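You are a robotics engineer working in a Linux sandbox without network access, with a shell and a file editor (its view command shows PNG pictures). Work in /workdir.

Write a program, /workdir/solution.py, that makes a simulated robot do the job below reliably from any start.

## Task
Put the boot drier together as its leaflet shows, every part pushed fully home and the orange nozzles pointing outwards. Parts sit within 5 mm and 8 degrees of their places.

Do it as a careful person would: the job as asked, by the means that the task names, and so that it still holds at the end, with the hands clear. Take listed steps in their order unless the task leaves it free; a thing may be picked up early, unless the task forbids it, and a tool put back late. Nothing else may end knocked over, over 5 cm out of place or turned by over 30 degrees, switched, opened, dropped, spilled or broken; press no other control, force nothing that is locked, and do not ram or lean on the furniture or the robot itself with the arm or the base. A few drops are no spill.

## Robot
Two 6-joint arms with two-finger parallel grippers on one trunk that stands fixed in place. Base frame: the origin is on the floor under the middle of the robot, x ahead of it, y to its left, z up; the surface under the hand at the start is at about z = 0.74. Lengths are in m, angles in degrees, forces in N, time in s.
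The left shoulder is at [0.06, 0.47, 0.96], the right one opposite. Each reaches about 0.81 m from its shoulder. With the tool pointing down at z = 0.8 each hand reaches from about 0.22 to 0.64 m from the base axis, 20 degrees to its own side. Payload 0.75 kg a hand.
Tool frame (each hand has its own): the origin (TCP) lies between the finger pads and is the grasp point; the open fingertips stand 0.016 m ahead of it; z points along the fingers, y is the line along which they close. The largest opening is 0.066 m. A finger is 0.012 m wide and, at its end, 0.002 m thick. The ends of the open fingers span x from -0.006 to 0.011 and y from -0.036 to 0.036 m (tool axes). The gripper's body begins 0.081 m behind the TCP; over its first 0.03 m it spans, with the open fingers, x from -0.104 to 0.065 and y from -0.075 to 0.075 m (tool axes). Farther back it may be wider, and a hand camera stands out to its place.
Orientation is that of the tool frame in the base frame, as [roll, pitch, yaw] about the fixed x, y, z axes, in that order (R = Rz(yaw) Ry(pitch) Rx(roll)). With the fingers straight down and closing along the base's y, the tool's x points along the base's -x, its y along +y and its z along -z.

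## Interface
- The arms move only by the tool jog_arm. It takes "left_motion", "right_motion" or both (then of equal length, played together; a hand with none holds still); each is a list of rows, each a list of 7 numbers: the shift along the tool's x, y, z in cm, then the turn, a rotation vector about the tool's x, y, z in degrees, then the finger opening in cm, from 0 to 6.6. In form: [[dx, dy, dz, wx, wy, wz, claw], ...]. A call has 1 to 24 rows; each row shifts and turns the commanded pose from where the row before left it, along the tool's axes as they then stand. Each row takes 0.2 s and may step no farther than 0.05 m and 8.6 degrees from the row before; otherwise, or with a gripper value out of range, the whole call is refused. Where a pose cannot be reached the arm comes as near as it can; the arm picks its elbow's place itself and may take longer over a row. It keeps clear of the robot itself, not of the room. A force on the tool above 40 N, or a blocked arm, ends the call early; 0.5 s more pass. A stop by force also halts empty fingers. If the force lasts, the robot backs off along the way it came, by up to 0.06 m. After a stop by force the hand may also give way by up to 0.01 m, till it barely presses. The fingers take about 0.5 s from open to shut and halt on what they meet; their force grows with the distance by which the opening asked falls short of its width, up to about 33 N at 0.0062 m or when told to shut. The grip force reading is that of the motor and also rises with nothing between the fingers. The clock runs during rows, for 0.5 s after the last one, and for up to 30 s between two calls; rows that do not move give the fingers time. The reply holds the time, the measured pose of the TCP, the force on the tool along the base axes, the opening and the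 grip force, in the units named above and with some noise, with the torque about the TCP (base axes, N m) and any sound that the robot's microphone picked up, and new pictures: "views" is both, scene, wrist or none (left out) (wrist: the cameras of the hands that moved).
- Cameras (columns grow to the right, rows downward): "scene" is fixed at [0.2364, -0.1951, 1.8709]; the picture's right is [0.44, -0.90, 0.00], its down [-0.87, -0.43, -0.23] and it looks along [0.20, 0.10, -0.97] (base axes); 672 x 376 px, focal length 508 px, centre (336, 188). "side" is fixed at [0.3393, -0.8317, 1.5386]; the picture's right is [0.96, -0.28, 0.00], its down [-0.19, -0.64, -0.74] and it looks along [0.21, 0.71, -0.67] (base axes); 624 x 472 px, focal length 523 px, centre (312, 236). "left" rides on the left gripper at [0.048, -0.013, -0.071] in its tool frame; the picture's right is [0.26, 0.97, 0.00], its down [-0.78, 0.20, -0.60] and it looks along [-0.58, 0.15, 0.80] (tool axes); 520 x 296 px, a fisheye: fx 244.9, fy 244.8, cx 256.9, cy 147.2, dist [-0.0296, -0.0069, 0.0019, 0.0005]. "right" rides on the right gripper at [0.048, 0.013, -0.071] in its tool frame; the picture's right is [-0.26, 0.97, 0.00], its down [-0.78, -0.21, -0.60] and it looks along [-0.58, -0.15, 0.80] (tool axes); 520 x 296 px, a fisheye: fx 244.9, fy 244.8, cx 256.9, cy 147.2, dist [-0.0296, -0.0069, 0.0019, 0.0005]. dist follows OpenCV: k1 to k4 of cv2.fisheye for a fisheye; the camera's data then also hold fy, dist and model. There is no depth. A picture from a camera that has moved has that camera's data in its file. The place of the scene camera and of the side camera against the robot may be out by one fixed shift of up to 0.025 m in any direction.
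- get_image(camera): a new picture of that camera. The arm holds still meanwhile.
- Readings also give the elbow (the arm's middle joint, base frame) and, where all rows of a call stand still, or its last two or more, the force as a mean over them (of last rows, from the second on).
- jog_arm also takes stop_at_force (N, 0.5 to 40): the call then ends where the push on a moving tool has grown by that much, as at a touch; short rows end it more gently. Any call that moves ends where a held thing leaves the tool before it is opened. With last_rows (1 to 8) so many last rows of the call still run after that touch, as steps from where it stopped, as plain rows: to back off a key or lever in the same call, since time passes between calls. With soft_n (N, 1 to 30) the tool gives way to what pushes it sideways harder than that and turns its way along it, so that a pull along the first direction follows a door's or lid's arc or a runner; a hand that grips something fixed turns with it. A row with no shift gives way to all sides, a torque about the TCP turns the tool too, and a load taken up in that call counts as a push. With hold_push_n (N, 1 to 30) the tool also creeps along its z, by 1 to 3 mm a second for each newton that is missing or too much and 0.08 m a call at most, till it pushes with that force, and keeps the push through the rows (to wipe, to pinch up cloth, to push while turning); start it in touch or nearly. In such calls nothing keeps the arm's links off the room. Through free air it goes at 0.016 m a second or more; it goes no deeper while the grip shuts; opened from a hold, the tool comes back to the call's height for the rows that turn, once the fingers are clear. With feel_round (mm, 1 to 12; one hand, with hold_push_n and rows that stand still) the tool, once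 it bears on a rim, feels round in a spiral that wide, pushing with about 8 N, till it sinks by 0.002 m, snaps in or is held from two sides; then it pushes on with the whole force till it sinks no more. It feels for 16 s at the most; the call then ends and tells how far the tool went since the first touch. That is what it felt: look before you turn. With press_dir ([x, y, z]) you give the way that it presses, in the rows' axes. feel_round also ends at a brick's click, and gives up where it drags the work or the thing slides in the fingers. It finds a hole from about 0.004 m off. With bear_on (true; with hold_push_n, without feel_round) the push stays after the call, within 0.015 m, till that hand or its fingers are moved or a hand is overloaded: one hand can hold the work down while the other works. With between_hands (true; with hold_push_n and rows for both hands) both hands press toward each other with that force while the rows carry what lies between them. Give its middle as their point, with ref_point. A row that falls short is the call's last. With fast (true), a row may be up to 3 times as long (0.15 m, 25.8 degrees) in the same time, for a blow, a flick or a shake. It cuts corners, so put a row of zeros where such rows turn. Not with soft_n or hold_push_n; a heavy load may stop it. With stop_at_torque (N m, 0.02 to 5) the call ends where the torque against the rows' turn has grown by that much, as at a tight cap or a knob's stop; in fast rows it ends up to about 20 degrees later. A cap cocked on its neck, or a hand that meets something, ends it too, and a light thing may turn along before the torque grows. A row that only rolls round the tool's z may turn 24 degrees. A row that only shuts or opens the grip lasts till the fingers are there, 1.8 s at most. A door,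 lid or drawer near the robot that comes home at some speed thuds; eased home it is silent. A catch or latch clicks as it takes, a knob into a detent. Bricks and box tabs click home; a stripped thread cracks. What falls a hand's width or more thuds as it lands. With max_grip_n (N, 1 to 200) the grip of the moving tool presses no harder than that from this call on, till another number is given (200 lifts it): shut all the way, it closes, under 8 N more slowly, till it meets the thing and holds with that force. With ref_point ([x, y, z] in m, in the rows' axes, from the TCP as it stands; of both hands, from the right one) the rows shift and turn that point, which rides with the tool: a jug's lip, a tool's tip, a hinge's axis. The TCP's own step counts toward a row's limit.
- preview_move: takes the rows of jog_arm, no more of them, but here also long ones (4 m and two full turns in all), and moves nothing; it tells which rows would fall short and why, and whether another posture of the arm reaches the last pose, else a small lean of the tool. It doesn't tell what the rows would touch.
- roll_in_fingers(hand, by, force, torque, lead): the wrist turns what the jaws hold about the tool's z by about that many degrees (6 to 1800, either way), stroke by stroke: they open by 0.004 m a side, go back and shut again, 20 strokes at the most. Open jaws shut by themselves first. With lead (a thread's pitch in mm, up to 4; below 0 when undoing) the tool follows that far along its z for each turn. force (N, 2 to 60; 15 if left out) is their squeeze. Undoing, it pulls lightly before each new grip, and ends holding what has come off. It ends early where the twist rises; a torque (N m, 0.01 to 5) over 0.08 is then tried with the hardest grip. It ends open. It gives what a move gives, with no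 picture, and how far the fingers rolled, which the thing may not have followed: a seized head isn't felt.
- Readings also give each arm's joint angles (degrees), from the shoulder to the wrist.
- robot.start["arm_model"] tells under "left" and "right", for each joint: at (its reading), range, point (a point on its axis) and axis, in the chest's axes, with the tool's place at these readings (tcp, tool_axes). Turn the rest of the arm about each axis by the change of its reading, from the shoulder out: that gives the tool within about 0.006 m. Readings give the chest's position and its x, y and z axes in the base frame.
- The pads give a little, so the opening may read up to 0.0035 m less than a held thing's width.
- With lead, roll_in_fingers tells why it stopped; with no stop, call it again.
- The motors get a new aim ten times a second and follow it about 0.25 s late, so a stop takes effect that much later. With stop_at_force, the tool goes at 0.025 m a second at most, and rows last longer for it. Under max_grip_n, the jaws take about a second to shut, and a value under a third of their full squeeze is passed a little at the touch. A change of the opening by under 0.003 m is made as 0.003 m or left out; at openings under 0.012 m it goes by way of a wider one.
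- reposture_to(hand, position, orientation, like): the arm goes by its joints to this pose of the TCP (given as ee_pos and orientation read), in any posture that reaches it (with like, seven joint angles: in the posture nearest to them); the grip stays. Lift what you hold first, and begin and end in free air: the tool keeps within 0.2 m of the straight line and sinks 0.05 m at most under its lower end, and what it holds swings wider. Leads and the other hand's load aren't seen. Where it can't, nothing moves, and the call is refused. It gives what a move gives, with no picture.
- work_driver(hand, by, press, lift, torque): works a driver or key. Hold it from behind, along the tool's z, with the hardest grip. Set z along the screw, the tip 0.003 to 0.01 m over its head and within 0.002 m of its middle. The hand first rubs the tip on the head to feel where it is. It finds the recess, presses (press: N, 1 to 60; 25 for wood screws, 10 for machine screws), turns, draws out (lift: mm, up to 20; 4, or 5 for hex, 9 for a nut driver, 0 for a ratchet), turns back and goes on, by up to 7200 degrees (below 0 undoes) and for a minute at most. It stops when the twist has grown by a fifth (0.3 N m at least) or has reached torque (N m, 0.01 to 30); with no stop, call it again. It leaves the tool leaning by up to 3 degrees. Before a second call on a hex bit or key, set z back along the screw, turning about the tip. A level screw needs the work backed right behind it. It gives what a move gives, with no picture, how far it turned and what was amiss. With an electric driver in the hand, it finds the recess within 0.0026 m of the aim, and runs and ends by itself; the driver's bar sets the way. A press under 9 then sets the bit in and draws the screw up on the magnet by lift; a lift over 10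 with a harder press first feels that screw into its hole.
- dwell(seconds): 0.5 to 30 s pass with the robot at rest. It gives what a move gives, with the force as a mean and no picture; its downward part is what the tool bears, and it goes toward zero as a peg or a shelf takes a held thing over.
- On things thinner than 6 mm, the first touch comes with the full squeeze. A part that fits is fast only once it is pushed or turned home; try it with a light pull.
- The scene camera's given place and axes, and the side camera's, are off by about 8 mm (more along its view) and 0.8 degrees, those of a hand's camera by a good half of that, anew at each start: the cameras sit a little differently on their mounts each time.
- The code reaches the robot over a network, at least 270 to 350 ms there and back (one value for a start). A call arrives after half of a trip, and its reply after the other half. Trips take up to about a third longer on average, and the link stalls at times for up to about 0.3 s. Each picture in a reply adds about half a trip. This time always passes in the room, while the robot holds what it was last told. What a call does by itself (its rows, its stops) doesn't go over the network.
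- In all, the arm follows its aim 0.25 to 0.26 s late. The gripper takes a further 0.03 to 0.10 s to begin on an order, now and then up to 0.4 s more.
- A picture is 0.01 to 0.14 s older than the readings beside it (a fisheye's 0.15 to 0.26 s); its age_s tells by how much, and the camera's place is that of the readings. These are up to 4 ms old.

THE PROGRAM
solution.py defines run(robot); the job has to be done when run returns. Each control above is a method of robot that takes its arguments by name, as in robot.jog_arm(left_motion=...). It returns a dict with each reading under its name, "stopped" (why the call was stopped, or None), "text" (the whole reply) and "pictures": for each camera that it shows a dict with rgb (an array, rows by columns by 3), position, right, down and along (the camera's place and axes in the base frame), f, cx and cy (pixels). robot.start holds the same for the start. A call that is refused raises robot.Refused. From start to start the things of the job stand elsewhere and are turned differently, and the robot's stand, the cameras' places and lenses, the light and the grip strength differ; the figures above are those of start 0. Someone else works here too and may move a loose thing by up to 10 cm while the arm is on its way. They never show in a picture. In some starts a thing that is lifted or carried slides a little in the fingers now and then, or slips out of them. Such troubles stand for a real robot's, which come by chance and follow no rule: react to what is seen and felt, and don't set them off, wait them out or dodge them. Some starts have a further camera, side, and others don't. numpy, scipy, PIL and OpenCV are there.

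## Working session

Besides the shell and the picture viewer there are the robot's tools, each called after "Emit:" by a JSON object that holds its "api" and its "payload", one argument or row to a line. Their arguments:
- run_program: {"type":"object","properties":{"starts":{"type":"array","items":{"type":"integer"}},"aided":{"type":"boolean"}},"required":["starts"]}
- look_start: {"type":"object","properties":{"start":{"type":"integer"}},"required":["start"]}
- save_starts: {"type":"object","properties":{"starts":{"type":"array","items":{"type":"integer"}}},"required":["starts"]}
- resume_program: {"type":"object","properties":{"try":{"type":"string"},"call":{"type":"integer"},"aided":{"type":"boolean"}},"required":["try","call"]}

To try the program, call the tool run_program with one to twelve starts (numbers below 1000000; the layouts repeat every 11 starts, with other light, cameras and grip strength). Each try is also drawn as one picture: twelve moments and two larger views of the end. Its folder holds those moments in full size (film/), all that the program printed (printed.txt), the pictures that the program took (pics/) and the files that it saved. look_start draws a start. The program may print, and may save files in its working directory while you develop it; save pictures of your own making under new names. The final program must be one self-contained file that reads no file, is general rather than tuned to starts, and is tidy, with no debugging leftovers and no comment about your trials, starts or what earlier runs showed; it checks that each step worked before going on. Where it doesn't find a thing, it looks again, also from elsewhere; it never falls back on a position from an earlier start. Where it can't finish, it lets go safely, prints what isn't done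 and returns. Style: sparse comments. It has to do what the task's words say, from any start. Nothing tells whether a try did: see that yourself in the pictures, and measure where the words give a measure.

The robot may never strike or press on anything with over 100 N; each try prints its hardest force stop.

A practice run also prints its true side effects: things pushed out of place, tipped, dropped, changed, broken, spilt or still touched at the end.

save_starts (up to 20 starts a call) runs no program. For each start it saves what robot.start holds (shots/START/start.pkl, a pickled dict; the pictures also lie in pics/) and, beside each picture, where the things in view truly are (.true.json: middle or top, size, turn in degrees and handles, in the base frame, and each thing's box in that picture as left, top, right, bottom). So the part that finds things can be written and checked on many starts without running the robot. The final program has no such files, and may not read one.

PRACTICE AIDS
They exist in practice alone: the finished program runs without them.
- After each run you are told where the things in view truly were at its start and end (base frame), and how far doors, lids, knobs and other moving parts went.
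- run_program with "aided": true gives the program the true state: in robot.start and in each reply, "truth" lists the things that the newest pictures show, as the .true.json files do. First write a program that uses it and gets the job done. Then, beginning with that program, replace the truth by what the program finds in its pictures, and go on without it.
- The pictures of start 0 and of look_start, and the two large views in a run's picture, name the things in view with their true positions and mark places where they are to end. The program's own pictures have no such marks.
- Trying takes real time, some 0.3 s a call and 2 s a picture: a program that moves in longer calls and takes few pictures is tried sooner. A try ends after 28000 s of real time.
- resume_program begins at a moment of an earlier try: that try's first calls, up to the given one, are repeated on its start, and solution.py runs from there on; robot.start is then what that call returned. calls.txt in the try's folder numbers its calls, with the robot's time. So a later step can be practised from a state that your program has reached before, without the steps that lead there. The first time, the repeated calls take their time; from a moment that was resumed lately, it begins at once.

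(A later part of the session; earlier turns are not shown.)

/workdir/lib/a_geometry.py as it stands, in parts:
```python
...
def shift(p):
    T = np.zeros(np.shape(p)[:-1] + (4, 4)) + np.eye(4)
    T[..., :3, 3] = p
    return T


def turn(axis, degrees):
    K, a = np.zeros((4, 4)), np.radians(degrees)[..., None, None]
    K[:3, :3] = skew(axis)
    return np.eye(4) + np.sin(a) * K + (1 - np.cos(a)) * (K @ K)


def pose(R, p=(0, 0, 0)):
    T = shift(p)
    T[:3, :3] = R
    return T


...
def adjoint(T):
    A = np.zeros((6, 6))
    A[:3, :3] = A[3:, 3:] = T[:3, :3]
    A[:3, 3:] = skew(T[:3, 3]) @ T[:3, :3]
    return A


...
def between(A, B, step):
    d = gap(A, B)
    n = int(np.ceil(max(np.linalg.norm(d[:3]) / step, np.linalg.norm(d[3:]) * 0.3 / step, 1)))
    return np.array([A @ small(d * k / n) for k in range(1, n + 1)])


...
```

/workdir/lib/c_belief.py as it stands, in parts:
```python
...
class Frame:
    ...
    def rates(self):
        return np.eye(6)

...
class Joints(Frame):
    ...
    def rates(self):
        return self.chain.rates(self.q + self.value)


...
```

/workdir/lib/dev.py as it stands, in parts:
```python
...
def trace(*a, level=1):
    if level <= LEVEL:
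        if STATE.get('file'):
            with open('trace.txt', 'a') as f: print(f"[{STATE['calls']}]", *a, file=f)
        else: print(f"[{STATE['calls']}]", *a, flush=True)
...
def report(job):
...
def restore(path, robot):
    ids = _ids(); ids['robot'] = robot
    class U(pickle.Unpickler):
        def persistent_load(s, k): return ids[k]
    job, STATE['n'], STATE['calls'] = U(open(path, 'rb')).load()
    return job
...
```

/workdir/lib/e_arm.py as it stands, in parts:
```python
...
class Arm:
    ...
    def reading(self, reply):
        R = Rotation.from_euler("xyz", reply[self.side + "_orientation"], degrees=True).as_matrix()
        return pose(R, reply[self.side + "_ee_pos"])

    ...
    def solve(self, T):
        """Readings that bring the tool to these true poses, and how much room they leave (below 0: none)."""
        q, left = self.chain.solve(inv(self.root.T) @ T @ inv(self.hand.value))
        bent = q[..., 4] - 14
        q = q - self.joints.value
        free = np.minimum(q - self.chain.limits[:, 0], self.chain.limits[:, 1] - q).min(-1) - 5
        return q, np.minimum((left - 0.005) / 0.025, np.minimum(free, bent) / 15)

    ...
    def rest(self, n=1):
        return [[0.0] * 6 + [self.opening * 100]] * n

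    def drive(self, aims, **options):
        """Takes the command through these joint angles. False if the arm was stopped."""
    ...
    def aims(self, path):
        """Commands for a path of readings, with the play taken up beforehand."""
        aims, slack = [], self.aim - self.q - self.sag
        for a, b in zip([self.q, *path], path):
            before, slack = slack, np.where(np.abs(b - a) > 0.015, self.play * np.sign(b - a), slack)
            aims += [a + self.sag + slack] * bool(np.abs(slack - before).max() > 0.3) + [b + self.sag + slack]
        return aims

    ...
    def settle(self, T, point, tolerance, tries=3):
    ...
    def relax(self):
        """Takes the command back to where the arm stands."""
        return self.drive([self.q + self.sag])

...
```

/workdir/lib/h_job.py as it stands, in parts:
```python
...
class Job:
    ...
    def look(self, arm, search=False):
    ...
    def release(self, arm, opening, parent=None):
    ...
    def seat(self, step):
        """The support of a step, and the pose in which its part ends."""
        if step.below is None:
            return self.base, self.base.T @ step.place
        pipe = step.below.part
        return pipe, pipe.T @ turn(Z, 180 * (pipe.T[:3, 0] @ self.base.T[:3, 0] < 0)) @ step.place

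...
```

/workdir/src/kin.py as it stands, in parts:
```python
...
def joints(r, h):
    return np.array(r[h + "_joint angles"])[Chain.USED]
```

```bash
cd /workdir; cat lib/f_world.py lib/g_plan.py
```

```text
from e_arm import *
from dev import trace, snap  # dev

# ---------------------------------------------------------------- the parts


class Kind:
    """A sort of part: its shape, the ways it can lie, and the ways to take it."""

    def __init__(self, name, shape, count, undersides, pinches, twofold=True):
        self.name, self.shape, self.count, self.twofold = name, shape, count, twofold
        self.rests = [np.eye(4)]
        for down in map(unit, np.array(undersides, float).reshape(-1, 3)):
            R = turn(unit(np.cross(down, -Z)), np.degrees(np.arccos(-down[2])))
            self.rests.append(shift(-Z * apply(R, shape.V)[:, 2].min()) @ R)
        grasps = []
        for axis, point, width, cost in pinches:
            for side in (axis, -axis):
                for tilt in range(-130, 131, 10):
                    G = (shift(np.array(point) / 1000) @ turn(axis, tilt)
                         @ pose(np.c_[np.cross(side, -Z), side, -Z]) @ shift(-0.008 * Z))
                    for spare, tight in ((28, 0), (14, 1.5))[:1 + (width < 50)]:
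                        opening = min(OPEN, (width + spare) / 1000)
                        C, r = hand_balls(G @ shift(np.outer([0, -0.015, -0.03], Z)), opening)
                        if (distance(C, [Solid(np.eye(4), shape)]) - r - 0.006 * (r > 0.016)).min() > 0.001:
                            grasps.append((G, width / 1000, opening, cost + tight + (max(abs(tilt) - 20, 0) / 50) ** 2))
        self.grasps, self.widths, self.openings, self.costs = map(np.array, zip(*grasps))


def pipe_kind(name, height):
    pinches = [(axis, (0, 0, z), width, cost) for axis, width in ((X, 42), (Y, 34))
               for z, cost in ((height - SPIGOT - 18, 0), (height * 0.42, 1))]
    return Kind(name, pipe_shape(height), 2, [X, Y], pinches)


SPIGOTS = [(x, y) for y in (40, -40) for x in (70, -70)]
BASE = Kind("base", base_shape(), 1, [], [(axis, (x, y, BASE_TOP + 13), width, 0) for x, y in SPIGOTS
                                          for axis, width in ((X, 34.5), (Y, 26.5))], twofold=False)
FILTER = Kind("filter", filter_shape(), 1, [X, Y], [(X, (0, 0, 53), 11.5, 0), (Y, (0, 0, 52), 35.5, 1.5)])
LONG_PIPE, SHORT_PIPE = pipe_kind("long pipe", LONG), pipe_kind("short pipe", SHORT)
NOZZLE = Kind("nozzle", nozzle_shape(), 2, [Y, -Y, (0.88, 0, -0.47), (-0.78, 0, 0.62), (-0.98, 0, 0.2)],
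              [(Y, (2, 0, 40), 34.5, 0), (X, (0, 0, 15), 42, 3)], twofold=False)
PADDLE = Kind("paddle", paddle_shape(), 2, [(0, 0.986, 0.167), (0.99, 0, -0.14)],
              [(Y, (0, 0, 58), 16, 0), (X, (0, 0, 55), 54, 3)])
KINDS = [BASE, LONG_PIPE, SHORT_PIPE, NOZZLE, PADDLE, FILTER]


class Part(Frame):
    def __init__(self, kind, T):
        super().__init__(None, T, kind.shape)
        self.kind, self.sightings, self.misses, self.seated = kind, 0, 0, False
        if kind is FILTER and lean(T) < 5:
            self.hidden_below = 0.013


# ---------------------------------------------------------------- what is on the table

AREA = np.array([(0.19, -0.7), (0.76, 0.7)])
CELL = 0.01
GRID = np.stack(np.meshgrid(*[np.arange(a, b, CELL) for a, b in AREA.T], TABLE + 0.015, indexing="ij"), -1)[:, :, 0]
PLATFORM = Solid(shift(Z * TABLE), block_shape((-400, 175, -800, 800, 0, 95)))
LEAFLET = Solid(shift((0.71, 0, TABLE)) @ turn(Y, 20), block_shape((0, 200, -650, 30, 0, 290)))


def in_area(P):
    return np.all((P[..., :2] > AREA[0]) & (P[..., :2] < AREA[1]), axis=-1)


class World:
    def __init__(self, robot):
        self.robot, self.belief, self.parts = robot, Belief(), []
        self.arms = {side: Arm(robot, side, self.belief) for side in ("left", "right")}
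        self.fixed = {name: self.belief.add(Frame(None, camera_pose(picture)), spread(16, 0.9))
                      for name, picture in robot.start["pictures"].items() if name not in self.arms}
        self.coloured, self.plain = np.zeros((2, *GRID.shape[:2]))
        self.cloth = np.zeros(GRID.shape[:2])

    def of(self, kind):
        return [p for p in self.parts if p.kind is kind]

    def missing(self):
        return [kind for kind in KINDS if len(self.of(kind)) < kind.count]

    def forget(self, part):
        for p in [p for p in self.parts if part in p.line()]:
            trace("forget", p.kind.name, p.T[:3, 3])  # dev
            self.parts.remove(p)
            self.belief.drop(p)

    def shoot(self, camera):
        picture = self.robot.get_image(camera=camera)["pictures"][camera]
        snap(self, camera, picture)  # dev
        if camera in self.fixed:
            self.belief.loosen(self.fixed[camera], spread(0.3, 0.02))
            return View(picture, self.fixed[camera])
        arm = self.arms[camera]
        arm.stand(camera_pose(picture) @ inv(arm.mount))
        return View(picture, arm.eye)

    def screens(self, view):
        found = [PLATFORM, *self.parts]
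        for arm in self.arms.values():
            found += [arm.hand] if view.eye is arm.eye else arm.solids()
        return found

    def calibrate(self, arm, view):
        """Finds where a hand's camera sits, by the outline of its fingers."""
        fit = Fit(self.belief, view, [arm.hand], []).search()
        trace("fingers", arm.side, round(fit.quality(arm.hand), 2))  # dev
        good = bool(fit.quality(arm.hand) > 0.35)
        fit.keep([arm.hand] * good)
        return good

    def slack(self, part, mm, degrees):
        """The spread of a part that has slid on the table or between the fingers."""
        if part.parent is None:
            return world_spread(part.T, (mm, mm, mm / 8), (degrees / 8, degrees / 8, degrees))
        holder = [arm for arm in self.arms.values() if arm.held is part]
        if not holder:
            return spread((mm / 8, mm / 8, mm / 2), degrees / 6)
        A = adjoint(inv(part.T) @ holder[0].hand.T @ shift(0.008 * Z))
        return A @ spread((mm, mm / 8, mm), (degrees / 4, degrees, degrees / 4)) @ A.T

    def track(self, view):
        """Fits the known parts that a view should show, and returns those that it does show."""
        screens, eye = self.screens(view), view.eye.T[:3, 3]
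        near = [p for p in self.parts if view.dist is None or np.linalg.norm(apply(p.T, p.shape.middle) - eye) < 0.55]
        shown = [p for p in near if outline(view, p, screens)[3].sum() > 12]
        if not shown:
            return []
        fit = Fit(self.belief, view, shown, screens).search()
        good = [p for p in shown if fit.quality(p) > 0.5]
        trace("track", [(p.kind.name[:5], round(fit.quality(p), 2), int(fit.shown[p])) for p in shown], round(float(fit.z @ fit.z), 1))  # dev
        fit.keep(good)
        for part in [p for p in shown if p not in good and fit.shown[p] > 20]:
            before = self.belief.P.copy()
            self.belief.loosen(part, self.slack(part, 7, 10))
            again = Fit(self.belief, view, [part], screens).search()
            trace("  again", part.kind.name, round(again.quality(part), 2))  # dev
            if again.quality(part) > max(0.55, fit.quality(part) + 0.15):
                again.keep([part])
                good.append(part)
            else:
                again.keep()
                self.belief.P = before
                part.misses += (fit.quality(part) < 0.35) + (self.covered(view, part, screens) < 0.4)
        for part in good:
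            part.misses, part.sightings = 0, part.sightings + 1
        snap(self, view)  # dev
        return good

    def covered(self, view, part, screens):
        """The share of a part's expected outline that has its colour inside."""
        i, U, n, w = outline(view, part, screens)
        w = w * ~part.shape.flat[i] * (part.kind is not BASE)
        return (w @ view.lookup(view.likeness(part.shape.tone), U - 2.5 * n) + 3) / (w.sum() + 3)

    def guesses(self, view, kind):
        """Poses at which a kind's silhouette covers its colour best, among pixels that nothing known explains."""
        S, eye, found = kind.shape, view.eye.T[:3, 3], []
        border, cell = (7, 90) if kind is BASE else (3, 40)
        pixels = np.stack(np.meshgrid(*[np.arange(0.5, n, 2) for n in view.size]), -1)
        rays = view.rays(pixels.reshape(-1, 2))
        hidden = (cast(eye, rays, self.screens(view))[1] >= 0).reshape(pixels.shape[:2]) | ~view.inside(pixels)
        like = view.likeness(S.tone)
        like = np.where(np.kron(hidden, np.ones((2, 2)))[:len(like), :like.shape[1]], np.minimum(like + 0.3, 0.5), like)
        U = np.argwhere(cv2.blur(like, (2 * border - 1,) * 2) > 0.65)[:, ::-1]
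        rays = view.rays(U)
        like = np.pad(like, 300, constant_values=0.4).astype(np.float32)
        for rest in kind.rests:
            middle, upright = apply(rest, S.middle), rest is kind.rests[0]
            P = eye + rays * ((TABLE + 0.002 + middle[2] - eye[2]) / np.minimum(rays[:, 2:], -1e-3))
            cells = np.where(in_area(P) & (rays[:, 2] < -0.45), (U // cell) @ [1, 1000], -1)
            for c in np.unique(cells[cells >= 0]):
                k, best = np.flatnonzero(cells == c), []
                at, low, high = P[k].mean(0), U[k].min(0), U[k].max(0)
                half = kind is BASE or (kind.twofold and upright)
                for yaw in range(0, 180 if half else 360, 6 if kind is BASE else 15) if len(k) > 12 else ():
                    T = shift(at) @ turn(Z, yaw) @ shift(-middle) @ rest
                    stamp, corner = silhouette(view, Solid(T, S), border)
                    (x0, y0), (x1, y1) = low + corner + 300, high + corner + 301 + stamp.shape[::-1]
                    if min(x0, y0) >= 0 and x1 < like.shape[1] and y1 < len(like):
                        score = cv2.matchTemplate(like[y0:y1, x0:x1], stamp, cv2.TM_CCORR)[tuple((U[k] - low).T[::-1])]
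                        best.append((score.max() - 0.05 * (not upright), kind, shift(P[k[score.argmax()]] - at) @ T))
                found += [g for g in sorted(best, key=lambda g: -g[0])[:5] if g[0] > 0.42]
        return found

    def probe(self, view, kind, T, keep=False):
        """Fits a new part from a guess, and returns the evidence for it."""
        part = Part(kind, shift(-Z * 0.002 * (kind is BASE)) @ T)
        mm, degrees = (0.3, 0.1) if kind is BASE else (2, 0.5) if lean(T) < 5 else (3, 5)
        self.belief.add(part, world_spread(T, (7, 7, mm), (degrees, degrees, 12)))
        screens = self.screens(view)
        fit = Fit(self.belief, view, [part], screens).search(2)
        whole, (free, shown) = rim(view, part), (outline(view, part, others) for others in ((), screens))
        seen = shown[3] @ ~kind.shape.flat[shown[0]] / (free[3] @ ~kind.shape.flat[free[0]] + 1) * view.inside(whole[1]).mean()
        sound = fit.quality(part) > 0.6 and fit.shown[part] > 18 and seen > 0.6 and self.covered(view, part, screens) > 0.8
        trace("  probe", kind.name, part.T[:3, 3], int(lean(T)), int(heading(part.T[:, 0])), round(fit.quality(part), 2), int(fit.shown[part]), round(seen, 2), round(self.covered(view, part, screens), 2), round(fit.evidence, 1), keep, level=2 - bool(keep))  # dev
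        fit.keep([part] if keep and sound else [])
        if keep and sound:
            self.parts.append(part)
        else:
            self.belief.drop(part)
        return fit.evidence - 0.5 * (fit.shown[part] - fit.hits[part]) - 6 * (lean(T) > 5), sound

    def detect(self, view, kinds):
        """Adds the parts of these kinds that a view shows and that are not known yet."""
        for tone in (LIGHT, ORANGE, TEAL, GREEN, DARK):
            if not any(k.shape.tone == tone for k in kinds):
                continue
            rivals = [k for k in KINDS if k.shape.tone == tone]
            guesses, failures = sorted((g for k in rivals for g in self.guesses(view, k)), key=lambda g: -g[0]), 0
            place = lambda kind, T: view.project(apply(T, kind.shape.middle))
            while guesses and failures < 3 and any(k in self.missing() for k in rivals):
                score, kind, T = guesses[0]
                radius = view.f[0] * (0.08 if kind is BASE else 0.025) / np.linalg.norm(T[:3, 3] - view.eye.T[:3, 3])
                close = [np.linalg.norm(place(*g[1:]) - place(kind, T)) < radius for g in guesses]
                tries = []
                for g in [g for g, c in zip(guesses, close) if c and g[0] > score - 0.15]:
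                    if len(tries) < 6 and not any(g[1] is k and np.linalg.norm(gap(U, g[2])[3:]) < 0.5 for k, U in tries):
                        tries.append(g[1:])
                if kind is BASE:
                    tries = [(k, U @ turn(Z, a)) for k, U in tries[:2] for a in (0, 180)]
                guesses = [g for g, c in zip(guesses, close) if not c]
                evidence, sound, kind, T = max(((*self.probe(view, k, U), k, U) for k, U in tries), key=lambda r: r[0])
                if evidence > 2 and sound and kind in self.missing():
                    self.probe(view, kind, T, keep=True)
                    rays = view.rays(np.array([place(*g[1:]) for g in guesses]).reshape(-1, 2))
                    guesses = [g for g, who in zip(guesses, cast(view.eye.T[:3, 3], rays, self.parts)[1]) if who < 0]
                else:
                    failures += 1
        snap(self, view)  # dev

    def map_cloth(self, view):
        """Counts which cells of the table lie under something coloured that is no part, and heaps it up."""
        U = view.project(GRID).reshape(-1, 2)
        clear = view.inside(U) & (cast(view.eye.T[:3, 3], view.rays(U), self.screens(view))[1] < 0)
        like = cv2.morphologyEx(view.likeness(None), cv2.MORPH_CLOSE, np.ones((9, 9)))
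        coloured = view.lookup(like, U) > 0.5
        self.coloured += (clear & coloured).reshape(self.plain.shape)
        self.plain += (clear & ~coloured).reshape(self.plain.shape)
        mask = cv2.morphologyEx((self.coloured > 1.5 * self.plain + 0.5).astype(np.uint8), cv2.MORPH_OPEN, np.ones((5, 5)))
        for contour in cv2.findContours(mask, cv2.RETR_EXTERNAL, cv2.CHAIN_APPROX_NONE)[0]:
            cv2.fillConvexPoly(mask, cv2.convexHull(contour), 1)
        self.cloth = np.minimum(cv2.distanceTransform(mask, cv2.DIST_L2, 3) * CELL * 1.5, 0.11)
from f_world import *

# ---------------------------------------------------------------- planning

BACK, RISE, MARGIN = 0.055, 0.045, 0.04


class Room:
    """What one arm has to keep clear of."""

    def __init__(self, world, arm, skip=(), alone=False):
        self.arm, self.cloth = arm, world.cloth
        self.bodies = [PLATFORM, LEAFLET] + [p for p in world.parts if p not in skip and p is not arm.held]
        self.others = [a.balls(a.q) for a in world.arms.values() if a is not arm and not alone]
        self.load = apply(arm.held.value, arm.held.shape.P[::8]) if arm.held and not alone else np.zeros((0, 3))

    def clearance(self, q, width=None):
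        """For each posture: the distance from the nearest hard thing, and the height over cloth."""
        C, r = self.arm.balls(q, width)
        own = np.linalg.norm(C[:, 2 * len(FINGER):-8, None] - C[:, None, -5:], axis=-1) - r[2 * len(FINGER):-8, None] - 0.025
        C, r = np.concatenate([C, apply(self.arm.tool(q), self.load)], 1), np.r_[r, np.zeros(len(self.load))]
        far = np.minimum(distance(C, self.bodies), C[..., 2] - TABLE - 0.016 * (r > 0.014))
        for D, s in self.others:
            far = np.minimum(far, cKDTree(D[0]).query(C)[0] - s.max() - 0.01)
        cell = np.clip((C[..., :2] - AREA[0]) / CELL + 0.5, 0, np.array(self.cloth.shape) - 1).astype(int)
        heap = self.cloth[cell[..., 0], cell[..., 1]]
        over = np.where(heap > 0, C[..., 2] - r - TABLE - heap, 1.0).min(1)
        return np.where(own.min((1, 2)) > 0, (far - r).min(1), -1.0), over

    def allows(self, T):
        q, room = self.arm.solve(T[None])
        return room[0] > 0 and self.clearance(q)[0][0] > 0.01

    def near_other(self, q):
        C = self.arm.balls(np.linspace(self.arm.q, q, 8))[0]
        return min(cKDTree(D[0]).query(C)[0].min() for D, _ in self.others) < 0.2

    def grasp_costs(self, kind, T, among=True):
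        """What each grasp costs for taking or leaving a part at T; infinite where it won't do."""
        G = T @ kind.grasps
        q, room = self.arm.solve(np.stack([G, G @ shift(-Z * BACK / 2), G @ shift(-Z * BACK), shift(Z * RISE) @ G]))
        room = np.where(np.abs(q - q[0]).max((0, 2)) < 50, np.minimum(room[0], room.min(0) + 0.15), -1)
        costs, k = np.full(len(G), np.inf), np.flatnonzero((room > 0) & among)
        if len(k):
            hard, over = (a.reshape(4, -1).min(0) for a in self.clearance(q[:, k].reshape(-1, 6), np.tile(kind.openings[k], 4)))
            costs[k] = np.where(hard > 0.003, 3 * np.maximum(1 - room[k], 0) ** 2 + 10 * np.maximum(1 - hard / 0.02, 0) ** 2
                                + 100 * np.maximum(0.005 - over, 0), np.inf)
        return costs

    def path_cost(self, points, floor):
        """Length and risk of going through these postures by the joints."""
        cost = 0.0
            ends = self.arm.balls(np.linspace(a, b, 5))[0]
            length = np.linalg.norm(np.diff(ends, axis=0), axis=-1).sum(0).max()
            hard, over = self.clearance(np.linspace(a, b, int(length / 0.012) + 2))
            if hard.min() < floor:
                return np.inf
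            cost += length * np.mean(1 + 30 * np.maximum(1 - hard / MARGIN, 0) ** 2 + 300 * np.maximum(0.02 - over, 0))
        return cost

    def route(self, goal):
        """A safe way by the joints, or None."""
        arm, ends = self.arm, np.array([self.arm.q, goal])
        floor = min(0.012, self.clearance(ends)[0].min() - 0.002)
        raised = []
        for q in ends:
            T = arm.tool(q)
            inward = unit((arm.root.T[:3, 3] - T[:3, 3]) * [1, 1, 0])
            moves = [Z * up + inward * back - T[:3, 2] * out for up in (0.05, 0.11, 0.18) for back in (0, 0.08) for out in (0, 0.06)]
            Q, room = arm.solve(shift(np.array(moves)) @ T)
            vias = [[]] + [[v] for v in Q[(room > -0.2) & (np.abs(Q - q).max(1) < 70)]]
            raised.append([(self.path_cost([q, *v], floor), v) for v in vias])
        best = (np.inf, None)
        for known, a, b in sorted(((ca + cb, a, b) for ca, a in raised[0] for cb, b in raised[1]), key=lambda r: r[0]):
            first, last = (a or [ends[0]])[0], (b or [goal])[0]
            if known + np.linalg.norm(arm.tool(first)[:3, 3] - arm.tool(last)[:3, 3]) < best[0] * 0.8:
                best = min(best, (known + self.path_cost([first, last], floor), [*a, *b, goal]), key=lambda r: r[0])
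        return best[1]


def transfer(world, part, targets):
    """The cheapest way to bring a part to one of these poses in one go: cost, arm, grasp number and pose number."""
    best = (np.inf, None, None, None)
    for arm in world.arms.values():
        room = Room(world, arm, [part], alone=True)
        take = room.grasp_costs(part.kind, part.T) + part.kind.costs
        for n, T in enumerate(targets):
            costs = take + room.grasp_costs(part.kind, T, np.isfinite(take))
            if costs.min() < best[0]:
                best = (costs.min(), arm, costs.argmin(), n)
    return best


def haulage(world, base, way):
    """The arm and the grasp that draw the base along a way with the least twist, and the part of the way they manage."""
    d, at = gap(way[0], way[1]), BASE.grasps[:, :3, 3]
    load = unit(np.r_[d[:2], 0.125 * d[5]])
    twist = 0.125 * load[2] - at[:, 0] * load[1] + at[:, 1] * load[0]
    best = (np.inf, None, None, None)
    for arm in world.arms.values():
        room, costs = Room(world, arm, [base], alone=True), np.zeros(len(at))
        for n, T in enumerate(way):
            costs = np.maximum(costs, room.grasp_costs(BASE, T, np.isfinite(costs)))
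            total = costs + BASE.costs + (twist / 0.035) ** 2 + 3 * (len(way) - 1 - n)
            if n and total.min() < best[0]:
                best = (total.min(), arm, total.argmin(), way[1:n + 1])
    return best[1:]


def viewpoints(world, arm, point, reach, tilts, shun):
    """Postures from which a hand's camera has a point in clear sight, the best first."""
    az, tilt, roll = (a.ravel() for a in np.meshgrid(np.arange(0, 360, 20), tilts, (0, -35, 35, -75, 75, 180)))
    sight = shift(point) @ turn(Z, az) @ turn(Y, -tilt) @ DOWN @ turn(Z, roll) @ shift(-Z * reach)
    q, room = arm.solve(sight @ turn(Y, 15) @ shift(-arm.mount[:3, 3]))
    k = np.flatnonzero(room > 0.1)
    if not len(k):
        return []
    hard, over = Room(world, arm, alone=True).clearance(q[k], OPEN)
    costs = (np.abs(q[k] - arm.q) @ [1, 1, 1, 0.7, 0.7, 0.5] / 250 + np.maximum(1 - room[k], 0) ** 2 + np.abs(roll[k]) / 200
             + 4 * np.maximum(1 - hard / MARGIN, 0) ** 2 + 50 * np.maximum(0.02 - over, 0))
    for n in np.flatnonzero(hard > 0.015):
        eye = sight[k[n], :3, 3]
        rays = unit(point + ring(0.05, 0.05, 0.02, 0)[::2] - eye)
        costs[n] += 4 * np.mean(cast(eye, rays, [PLATFORM, *world.parts])[0] < reach - 0.05)
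        costs[n] += sum(2 * np.exp(-(np.linalg.norm(eye - old) / reach / 0.45) ** 2) for old in shun)
    return [q[k[n]] for n in np.argsort(costs) if hard[n] > 0.015][:4]
```

```bash
cd /workdir; cat tools.py; cat tmp/ed.py; ls runs; cat solution.py | tail -60
```

```text
import cv2, numpy as np, json, pickle
def up(src,dst,box=None,s=3):
    im=cv2.imread(src)
    if box: im=im[box[1]:box[3],box[0]:box[2]]
    cv2.imwrite(dst,cv2.resize(im,None,fx=s,fy=s,interpolation=cv2.INTER_CUBIC))
def mont(ims,dst,cols=3,s=1):
    ims=[cv2.imread(i) if isinstance(i,str) else i for i in ims]
    h=max(i.shape[0] for i in ims); w=max(i.shape[1] for i in ims)
    rows=(len(ims)+cols-1)//cols
    M=np.zeros((rows*h,cols*w,3),np.uint8)
    for k,i in enumerate(ims):
        M[k//cols*h:k//cols*h+i.shape[0],k%cols*w:k%cols*w+i.shape[1]]=i
    if s!=1: M=cv2.resize(M,None,fx=s,fy=s,interpolation=cv2.INTER_CUBIC if s>1 else cv2.INTER_AREA)
    cv2.imwrite(dst,M)
def sheet(run,idx,dst='tmp/a.png',cols=3,s=1,gamma=1):
    L=pickle.load(open(run+'/log.pkl','rb')); out=[]
    for i in idx:
        a=(255*(L[i]['pic']['rgb'][:,:,::-1]/255.)**gamma).astype(np.uint8).copy(); cv2.putText(a,str(i),(5,20),0,0.7,(0,0,255),2); out.append(a)
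    mont(out,dst,cols,s)
def sub(f,a,b,n=1):
    f='/workdir/lib/'+f; s=open(f).read(); assert s.count(a)==n,(f,a,s.count(a)); open(f,'w').write(s.replace(a,b))
002_start4
003_start0
004_start3
005_start6
006_start0
007_start1
007_start9
008_start11
008_start12
008_start13
008_start14
008_start15
008_start16
008_start17
008_start18
008_start19
008_start20
008_start21
009_start22
009_start25
010_start22
011_start22
011_start25
012_start22
013_start22
014_start22
015_start22
import os; os.environ['OMP_NUM_THREADS']='1'; os.environ['OPENBLAS_NUM_THREADS']='1'
import sys; sys.path.insert(0,'/workdir/lib')
import cv2; cv2.setNumThreads(1)
import dev
from h_job import *
import h_job
def run(robot): dev.guarded(main, robot)
def main(robot):
    job=dev.restore('/workdir/runs/011_start22/ck/195.pkl',robot); arm=job.arms['left']; part=arm.held
    arm.slide(shift(Z*0.04)@arm.hand.T); arm.anchor(); a0=arm.aim.copy()
    show=lambda s: trace(s,(arm.aim-arm.q).round(2))
    for j,st in ((4,0.06),(5,0.15)):
        out=[]; q0=arm.q
        for k in range(16): arm.drive([arm.aim+np.eye(6)[j]*st]); out.append((arm.q-q0)[j])
        trace(j,st,np.round(out,2))
    arm.drive([a0+[0,1.6,0,0,0,0]]); arm.drive([a0]); show('zero')
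    for d in ([0,0,2.5,0,-2.2,0],[0,0,0,0,0,0])*2:
        arm.drive([a0+d]); show(str(d))
        arm.drive([a0+d+np.eye(6)[1]*s for s in (0.3,0)*3]); show('  dither j2')
        arm.drive([a0+d+np.eye(6)[5]*s for s in (1,0)*3]); show('  dither j6')
```

View /workdir/start0/pics/000_scene.png

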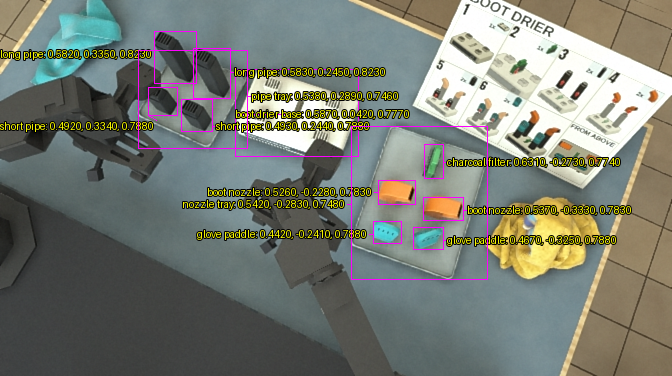

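```bash
cd /workdir; cat head.py - > solution.py <<'EOF'
K=np.array([5,5,5,1,1,0.5])
def main(robot):
    job=dev.restore('/workdir/runs/011_start22/ck/195.pkl',robot); arm=job.arms['left']; part=arm.held
    step=job.steps[1]
    flips=turn(Z,np.array([0,180])); flip=np.argmin([np.linalg.norm(gap(job.seat(step)[1]@f,part.T)[3:]) for f in flips])
    goal=lambda up: shift(Z*up)@job.seat(step)[1]@flips[flip]
    def show(s): trace(s,(adjoint(pose(goal(0)[:3,:3]))@gap(goal(0),part.T)*1000).round(1),arm.force,arm.reply['left_ft_torque'],'load',(arm.aim-arm.q-arm.sag).round(2),arm.width)
    def creep(up):
        path=arm.solve(between(arm.hand.T,goal(up)@inv(part.value),0.002))[0]
        return arm.drive(arm.aims(path))
    show('start')
    creep(step.depth+0.002); show('low'); job.look(arm); show('seen')
    T=goal(step.depth+0.002); arm.settle(T@inv(part.value),T[:3,3],np.array([0.7,0.7,2,14,14,14])/1000); show('settled')
    creep(step.depth-0.008); show('in')
    if (part.T-goal(0))[2,3]>step.depth-0.005:
        arm.jog(arm.rest(2),hold_push_n=8,feel_round=4,press_dir=(-Z@arm.reading(arm.reply)[:3,:3]).tolist()); arm.aim=arm.q.copy(); show('felt')
    else:
        creep(0); show('bottom')
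    for F in (8,14,20,26,32,38):
        J=adjoint(shift(-part.T[:3,3])@arm.hand.T)@arm.joints.rates()
        tau=-F*J[2]*180/np.pi
        a=arm.q+arm.sag+tau/K
        ok=arm.drive(np.linspace(arm.aim,a,4)[1:]); show(f'F{F}'); trace('     tau',tau.round(2))
        w=np.r_[arm.force,arm.reply['left_ft_torque']]; Jt=adjoint(pose(arm.hand.T[:3,:3]))@arm.joints.rates()*180/np.pi
        trace('     meas',(-w@Jt).round(2))
        if not ok: break
    job.look(arm); show('seen'); report(job)
    arm.relax(); show('relaxed')
    job.release(arm,0.066,job.base); job.look(arm); show('released'); report(job)
EOF
```

```text
(no output)
```

Emit:
{"api": "resume_program", "payload": {
  "try": "011_start22",
  "call": 195,
  "aided": true
}}

```text
start 22: the program ran to its end; ended at 413 s after 22 calls; force stops 0; side effects: none; picture: runs/016_start22/film.png
truly, at the start (base frame, m): boot drier base middle [0.587, 0.042, 0.777], turned -83.0 degrees; long pipe middle [0.582, 0.335, 0.823], turned -89.0 degrees; short pipe middle [0.492, 0.334, 0.788], turned -89.0 degrees; boot nozzle middle [0.526, -0.228, 0.783], turned -84.0 degrees; glove paddle middle [0.442, -0.241, 0.788], turned -84.0 degrees; long pipe middle [0.583, 0.245, 0.823], turned -89.0 degrees; short pipe middle [0.493, 0.244, 0.788], turned -89.0 degrees; boot nozzle middle [0.537, -0.333, 0.783], turned -84.0 degrees; glove paddle middle [0.467, -0.325, 0.788], turned -45.0 degrees; charcoal filter middle [0.631, -0.273, 0.774], turned -84.0 degrees; nozzle tray middle [0.542, -0.283, 0.748], turned -84.0 degrees; pipe tray middle [0.538, 0.289, 0.746], turned -89.0 degrees
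truly, at the end (base frame, m): boot drier base middle [0.293, -0.002, 0.777], turned -89.0 degrees; long pipe middle [0.47, -0.112, 0.761], turned -123.0 degrees; short pipe middle [0.492, 0.334, 0.788], turned -89.0 degrees; boot nozzle middle [0.534, -0.259, 0.768], turned -88.0 degrees; glove paddle middle [0.442, -0.241, 0.788], turned -84.0 degrees; long pipe middle [0.255, -0.029, 0.825], turned 85.0 degrees; short pipe middle [0.493, 0.244, 0.788], turned -89.0 degrees; boot nozzle middle [0.538, -0.341, 0.783], turned -92.0 degrees; glove paddle middle [0.467, -0.325, 0.788], turned -45.0 degrees; charcoal filter middle [0.297, -0.002, 0.79], turned -89.0 degrees; nozzle tray middle [0.542, -0.283, 0.748], turned -84.0 degrees; yellow t-shirt middle [0.583, -0.551, 0.772], its own corners (two of the hem, then the upper outer ends) [[0.504, -0.555, 0.741], [0.576, -0.547, 0.741], [0.632, -0.649, 0.741], [0.528, -0.474, 0.741]], the middle of its top edge [0.667, -0.573, 0.745], 21% lying open
EXC h_job.Trouble: the left arm was stopped: None
```

```bash
cd /workdir; cut -c1-260 runs/016_start22/trace.txt | head -50; tail -30 runs/011_start22/trace.txt | cut -c1-250
```

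```text
[195] start [ -2.9 139.6  27.   -3.   -5.1  -0.3] [ 6.6 -8.8 -0.3] [0.09, -0.07, 0.08] load [ 0.16 -0.57  0.44  0.07  0.1  -0.12] 0.0411
[199] low [-14.9  55.    6.2  -3.7  -9.2  30.1] [3.9 3.  3.5] [0.26, -0.16, -0.22] load [ 1.76  3.52 -6.    0.93  2.89  1.17] 0.0411
[200] track [('long ', 0.65, 32), ('base', 0.94, 216)] 10.7
[200] seen [ -9.   54.6   6.3  -8.9 -47.4  28.8] [3.9 3.  3.5] [0.26, -0.16, -0.22] load [ 1.76  3.37 -5.72  0.84  2.81  1.13] 0.0411
[201] off [-1.129 -1.772  3.269 -0.638 -1.968 -0.691] q [  57.419   61.911   15.109   16.339  110.678 -111.418] [57.4, 62.6, 0.0, 13.8, 16.3, 111.3, -111.2]
[202] off [-0.383 -2.003  4.225 -0.035 -1.778 -0.356] q [  58.16    61.678   16.065   16.933  110.868 -111.093] [58.2, 62.2, 0.0, 14.9, 16.9, 111.4, -111.0]
[202] settled [-32.2  54.    5.1   4.7   7.   11.6] [ 3.9 -1.7  7.4] [0.32, -0.28, -0.09] load [ 0.31  2.03 -3.94  0.12  1.27  0.37] 0.0411
[204] in [-39.9  50.9   3.1   5.6  15.6   0.1] [ 0.6  2.7 11.1] [0.61, -0.1, 0.03] load [ 0.05  2.9  -3.81 -0.48  0.43 -0.42] 0.0411
[206] bottom [-48.9  43.8  -6.4   4.2  16.9 -21.3] [-3.3  4.3 12.6] [0.12, -0.19, 0.09] load [-1.33  0.94  0.21 -1.11 -1.49 -1.12] 0.0411
[207] F8 [-66.4  46.2 -16.3  35.1  38.9 -37. ] [ 2.  -6.7  6.7] [0.15, -0.2, 0.1] load [-1.33  3.15 -6.49 -0.39  2.16  0.52] 0.0411
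[207]      tau [ 0.01  4.36  1.98 -0.54 -0.28 -0.  ]
[207]      meas [-0.34  3.98  2.55 -0.39  1.08 -0.16]
[208] F14 [-79.8  48.9 -25.7  65.5  53.5 -56.6] [-1.3 -1.3  7. ] [0.01, -0.2, -0.05] load [-1.18 -0.14  1.77 -1.04 -1.95 -0.6 ] 0.0411
[208]      tau [ 0.02  7.5   3.37 -0.97 -0.67 -0.02]
[208]      meas [-0.96  3.9   1.86 -0.58 -0.13  0.03]
[209] F20 [-87.5  57.7 -49.3 114.1  63.7 -54.3] [1.  1.3 2.7] [-0.07, 0.0, 0.02] load [-0.69  1.87 -3.58 -0.35  0.99 -0.01] 0.0411
[209]      tau [ 0.03 10.56  4.61 -1.37 -1.16 -0.06]
[209]      meas [ 0.78  1.45  0.6   0.06 -0.25  0.01]
[210] F26 [-96.   65.2 -78.1 163.2  72.  -57.2] [-0.8  1.7  5.8] [0.07, -0.18, -0.07] load [-0.89 -0.21  0.85 -0.88 -1.21 -0.7 ] 0.0411
[210]      tau [ 0.03 13.45  5.72 -1.7  -1.9  -0.13]
[210]      meas [-0.14  2.88  1.03 -0.15 -0.74  0.  ]
[211] F32 [-101.5   65.5  -88.3  173.6   71.7  -59.1] [ 4.2 -6.1 26.8] [0.39, 0.14, -0.09] load [-0.61  3.07 -0.35 -1.69 -1.38 -0.48] 0.0411
[211]      tau [ 0.04 16.25  6.63 -1.97 -2.8  -0.23]
[211]      meas [ 0.92 14.75  7.09 -1.41 -0.86 -0.06]
[212] F38 [-101.4   64.5  -88.5  167.3   69.4  -56.9] [-4.2 12.1 32.8] [0.32, 0.46, -0.1] load [ 0.01  4.85 -0.39 -2.25 -2.15 -0.25] 0.0411
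[212]      tau [ 0.05 19.21  7.78 -2.3  -3.44 -0.29]
[212]      meas [ 0.07 15.28  4.68 -1.93 -5.08  0.03]
[213] track [('long ', 0.04, 15), ('filte', 0.1, 12), ('base', 0.48, 256)] 1.3
[213]   again base 0.49
[213] seen [-101.5   64.2  -88.5  165.9   70.6  -56.9] [-4.2 12.1 32.8] [0.32, 0.46, -0.1] load [ 0.04  4.86 -0.41 -2.33 -2.11 -0.21] 0.0411
[213] PARTS lon17(0.242,-0.011,0.706,-92,10) fil19(0.302,-0.005,0.757,92,0)e[5 -3 -3 y1 t1] sho16(0.497,0.241,0.743,91,0)e[4 -3 -1 y0 t0] sho8(0.495,0.332,0.743,91,0)e[3 -2 -1 y0 t0] noz11(0.532,-0.218,0.743,-83,0)e[-2 27 14 y5 t62] noz3(0.544,-0.323,0.743,-84
[214] relaxed [-116.9   69.1  -90.7  184.2   92.4  -66.2] [  3.7 -10.2  -1.4] [-0.09, -0.07, 0.06] load [-0.86  1.67 -4.4  -0.65  1.26  0.08] 0.0411
[217] off [ 0.867 -6.789 13.721 -0.162 -5.745 -1.836] q [  65.408   63.834   25.56    18.284  112.419 -108.265] [65.4, 63.9, 0.0, 25.5, 18.2, 112.4, -108.4]
[217] Traceback (most recent call last):
  File "/workdir/lib/dev.py", line 15, in guarded
    try: f(Spy(robot))
         ~^^^^^^^^^^^^
  File "solution.py", line 36, in main
    job.release(arm,0.066,job.base); job.look(arm); show('released'); report(job)
    ~~~~~~~~~~~^^^^^^^^^^^^^^^^^^^^
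  File "/workdir/lib/h_job.py", line 165, in release
    self.slide(arm, arm.hand.T @ shift(-Z * BACK))
    ~~~~~~~~~~^^^^^^^^^^^^^^^^^^^^^^^^^^^^^^^^^^^^
  File "/workdir/lib/h_job.py", line 61, in slide
    raise Trouble(f"the {arm.side} arm was stopped: {arm.reply['stopped']}")
h_job.Trouble: the left arm was stopped: None

[181] grasp miss [-0.341  0.243  0.429  0.241 -2.813 -1.148]
[182] gripped long pipe 0.0411 0.042 31.7
[184] track [('long ', 0.75, 125)] 1.0
[187] track [('long ', 0.74, 75), ('filte', 0.74, 21), ('long ', 0.15, 55), ('base', 0.94, 107)] 1.8
[187]   again long pipe 0.17
[191] track [('long ', 0.93, 58), ('filte', 0.75, 27), ('long ', 0.11, 90), ('base', 0.94, 113)] 5.0
[191]   again long pipe 0.12
[191] forget long pipe [ 0.351 -0.085  0.824]
[191] hover [ 1.251 -1.976 -1.866 -3.025  0.003  0.905] [ 0.574  1.122  0.686  9.802  5.795 12.774]
[195] track [('long ', 0.94, 60), ('filte', 0.74, 25), ('base', 0.95, 166)] 0.8
[195] hover [-0.416  0.364 -1.59   3.025  5.109  0.29 ] [ 0.559  1.094  0.624  9.876  5.653 12.94 ]
[195] PARTS lon16(0.341,0.064,0.822,-89,0)e[5 -4 -0 y0 t0] fil19(0.302,-0.005,0.757,92,0)e[5 -4 -3 y1 t1] sho16(0.497,0.241,0.743,91,0)e[4 -3 -1 y0 t0] sho8(0.495,0.332,0.743,91,0)e[3 -2 -1 y0 t0] noz11(0.532,-0.218,0.743,-83,0)e[-2 27 14 y5 t62] noz
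[196] 22 [ 0.2 -0.1 20.5  2.  -0.1  3.9] [-0.9  0.6  1.7] 0.0411 None []
[197] 18 [ 0.3 -0.3 19.   0.2  1.4  3.4] [-1.6  1.6  1.8] 0.0411 None []
[198] 16 [-0.9  1.  14.9 -2.   6.2  5.6] [-1.8  1.8  1.3] 0.0411 None []
[199] 12 [-0.5  0.7 12.4 -1.9  4.4  4.9] [ 6.5 -6.4  0.4] 0.0411 None []
[200] 10 [-0.5  0.8 10.4 -0.2  4.7  7.1] [ 7.1 -6.1  1.3] 0.0411 None []
[201] 7 [-0.8  0.8  8.3 -0.2  4.7  7.5] [ 5.7 -5.9  1.5] 0.0411 None []
[202] 4 [-0.4  0.8  4.1 -0.2  4.3  2.9] [-0.5  0.5  3.1] 0.0411 None []
[203] 1 [-0.8  0.8  2.2  1.5  4.6  5.1] [ 7.9 -7.8  2.9] 0.0411 None []
[204] -2 [-0.7  0.7  2.1  1.6  2.9  5.8] [ 2.4 -1.   9. ] 0.0411 None []
[205] -5 [-0.3  0.6  2.   3.6 -0.3  7.1] [ 4.2 -3.9 13.1] 0.0411 None []
[206] -8 [ 0.2  0.9  2.   5.5 -1.8  7.7] [ 4.2 -1.4 15.1] 0.0411 None []
[207] -11 [ 0.6  0.9  1.9  4.  -5.5  7.1] [ 2.6 -1.1 16.8] 0.0411 None []
[208] -14 [ 0.8  1.   1.9  4.1 -7.3  5.9] [ 2.4  1.1 19.7] 0.0411 None []
[209] -17 [  1.3   0.9   1.8   4.3 -10.9   3.7] [ 0.6  2.4 23.7] 0.0411 None []
[210] track [('long ', 0.89, 59), ('filte', 0.75, 27), ('base', 0.95, 221)] 5.1
[210] PARTS lon17(0.340,0.064,0.797,-88,0)e[4 -5 -0 y-0 t0] fil20(0.302,-0.005,0.757,92,1)e[5 -4 -3 y1 t1] sho16(0.497,0.241,0.743,91,0)e[4 -3 -1 y0 t0] sho8(0.495,0.332,0.743,91,0)e[3 -2 -1 y0 t0] noz11(0.532,-0.218,0.743,-83,0)e[-2 27 14 y5 t62] no
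[214] track [('long ', 0.93, 152), ('filte', 0.73, 25), ('base', 0.96, 154)] 1.7
[214] seated [ 0.16  -0.209  2.374 -0.828 -2.653  8.032]
```

View /workdir/runs/016_start22/film.png

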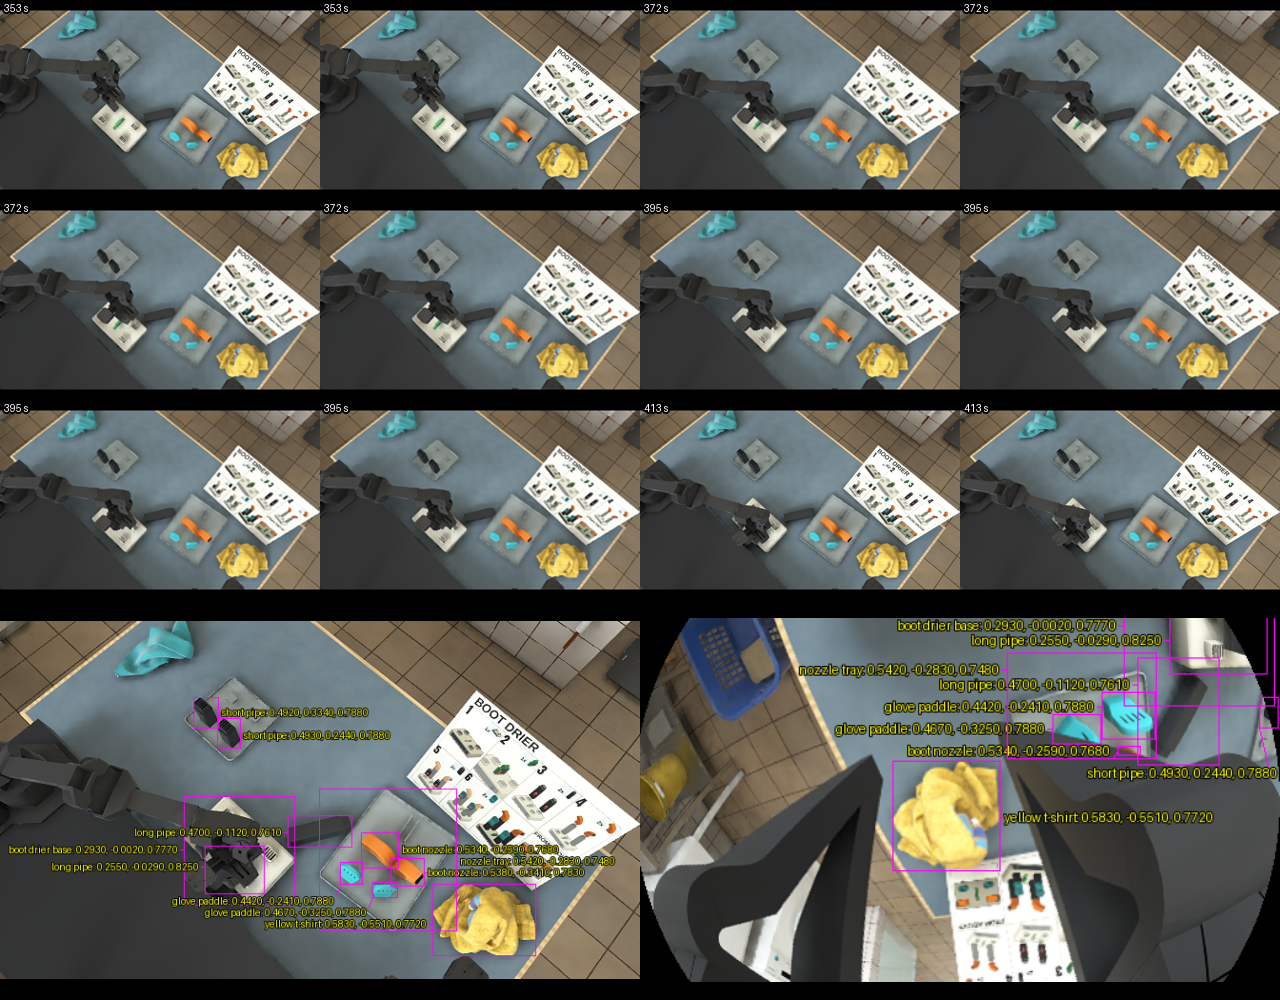

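```bash
cd /workdir; sed -i 's/step=job.steps\[1\]/step=job.steps[2]/' solution.py
```

```text
(no output)
```

Emit:
{"api": "resume_program", "payload": {
  "try": "011_start22",
  "call": 195,
  "aided": true
}}

```text
start 22: the program ran to its end; ended at 384 s after 19 calls; force stops 0; side effects: none; picture: runs/017_start22/film.png
truly, at the start (base frame, m): boot drier base middle [0.587, 0.042, 0.777], turned -83.0 degrees; long pipe middle [0.582, 0.335, 0.823], turned -89.0 degrees; short pipe middle [0.492, 0.334, 0.788], turned -89.0 degrees; boot nozzle middle [0.526, -0.228, 0.783], turned -84.0 degrees; glove paddle middle [0.442, -0.241, 0.788], turned -84.0 degrees; long pipe middle [0.583, 0.245, 0.823], turned -89.0 degrees; short pipe middle [0.493, 0.244, 0.788], turned -89.0 degrees; boot nozzle middle [0.537, -0.333, 0.783], turned -84.0 degrees; glove paddle middle [0.467, -0.325, 0.788], turned -45.0 degrees; charcoal filter middle [0.631, -0.273, 0.774], turned -84.0 degrees; nozzle tray middle [0.542, -0.283, 0.748], turned -84.0 degrees; pipe tray middle [0.538, 0.289, 0.746], turned -89.0 degrees
truly, at the end (base frame, m): boot drier base middle [0.293, -0.002, 0.777], turned -89.0 degrees; long pipe middle [0.47, -0.112, 0.761], turned -123.0 degrees; short pipe middle [0.492, 0.334, 0.788], turned -89.0 degrees; boot nozzle middle [0.534, -0.259, 0.768], turned -88.0 degrees; glove paddle middle [0.442, -0.241, 0.788], turned -84.0 degrees; long pipe middle [0.336, 0.069, 0.876], turned 91.0 degrees; short pipe middle [0.493, 0.244, 0.788], turned -89.0 degrees; boot nozzle middle [0.538, -0.341, 0.783], turned -92.0 degrees; glove paddle middle [0.467, -0.325, 0.788], turned -45.0 degrees; charcoal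 filter middle [0.297, -0.001, 0.79], turned -89.0 degrees; pipe tray middle [0.538, 0.289, 0.746], turned -89.0 degrees; yellow t-shirt middle [0.583, -0.551, 0.772], its own corners (two of the hem, then the upper outer ends) [[0.504, -0.555, 0.741], [0.576, -0.547, 0.741], [0.632, -0.649, 0.741], [0.528, -0.474, 0.741]], the middle of its top edge [0.667, -0.573, 0.745], 21% lying open
```

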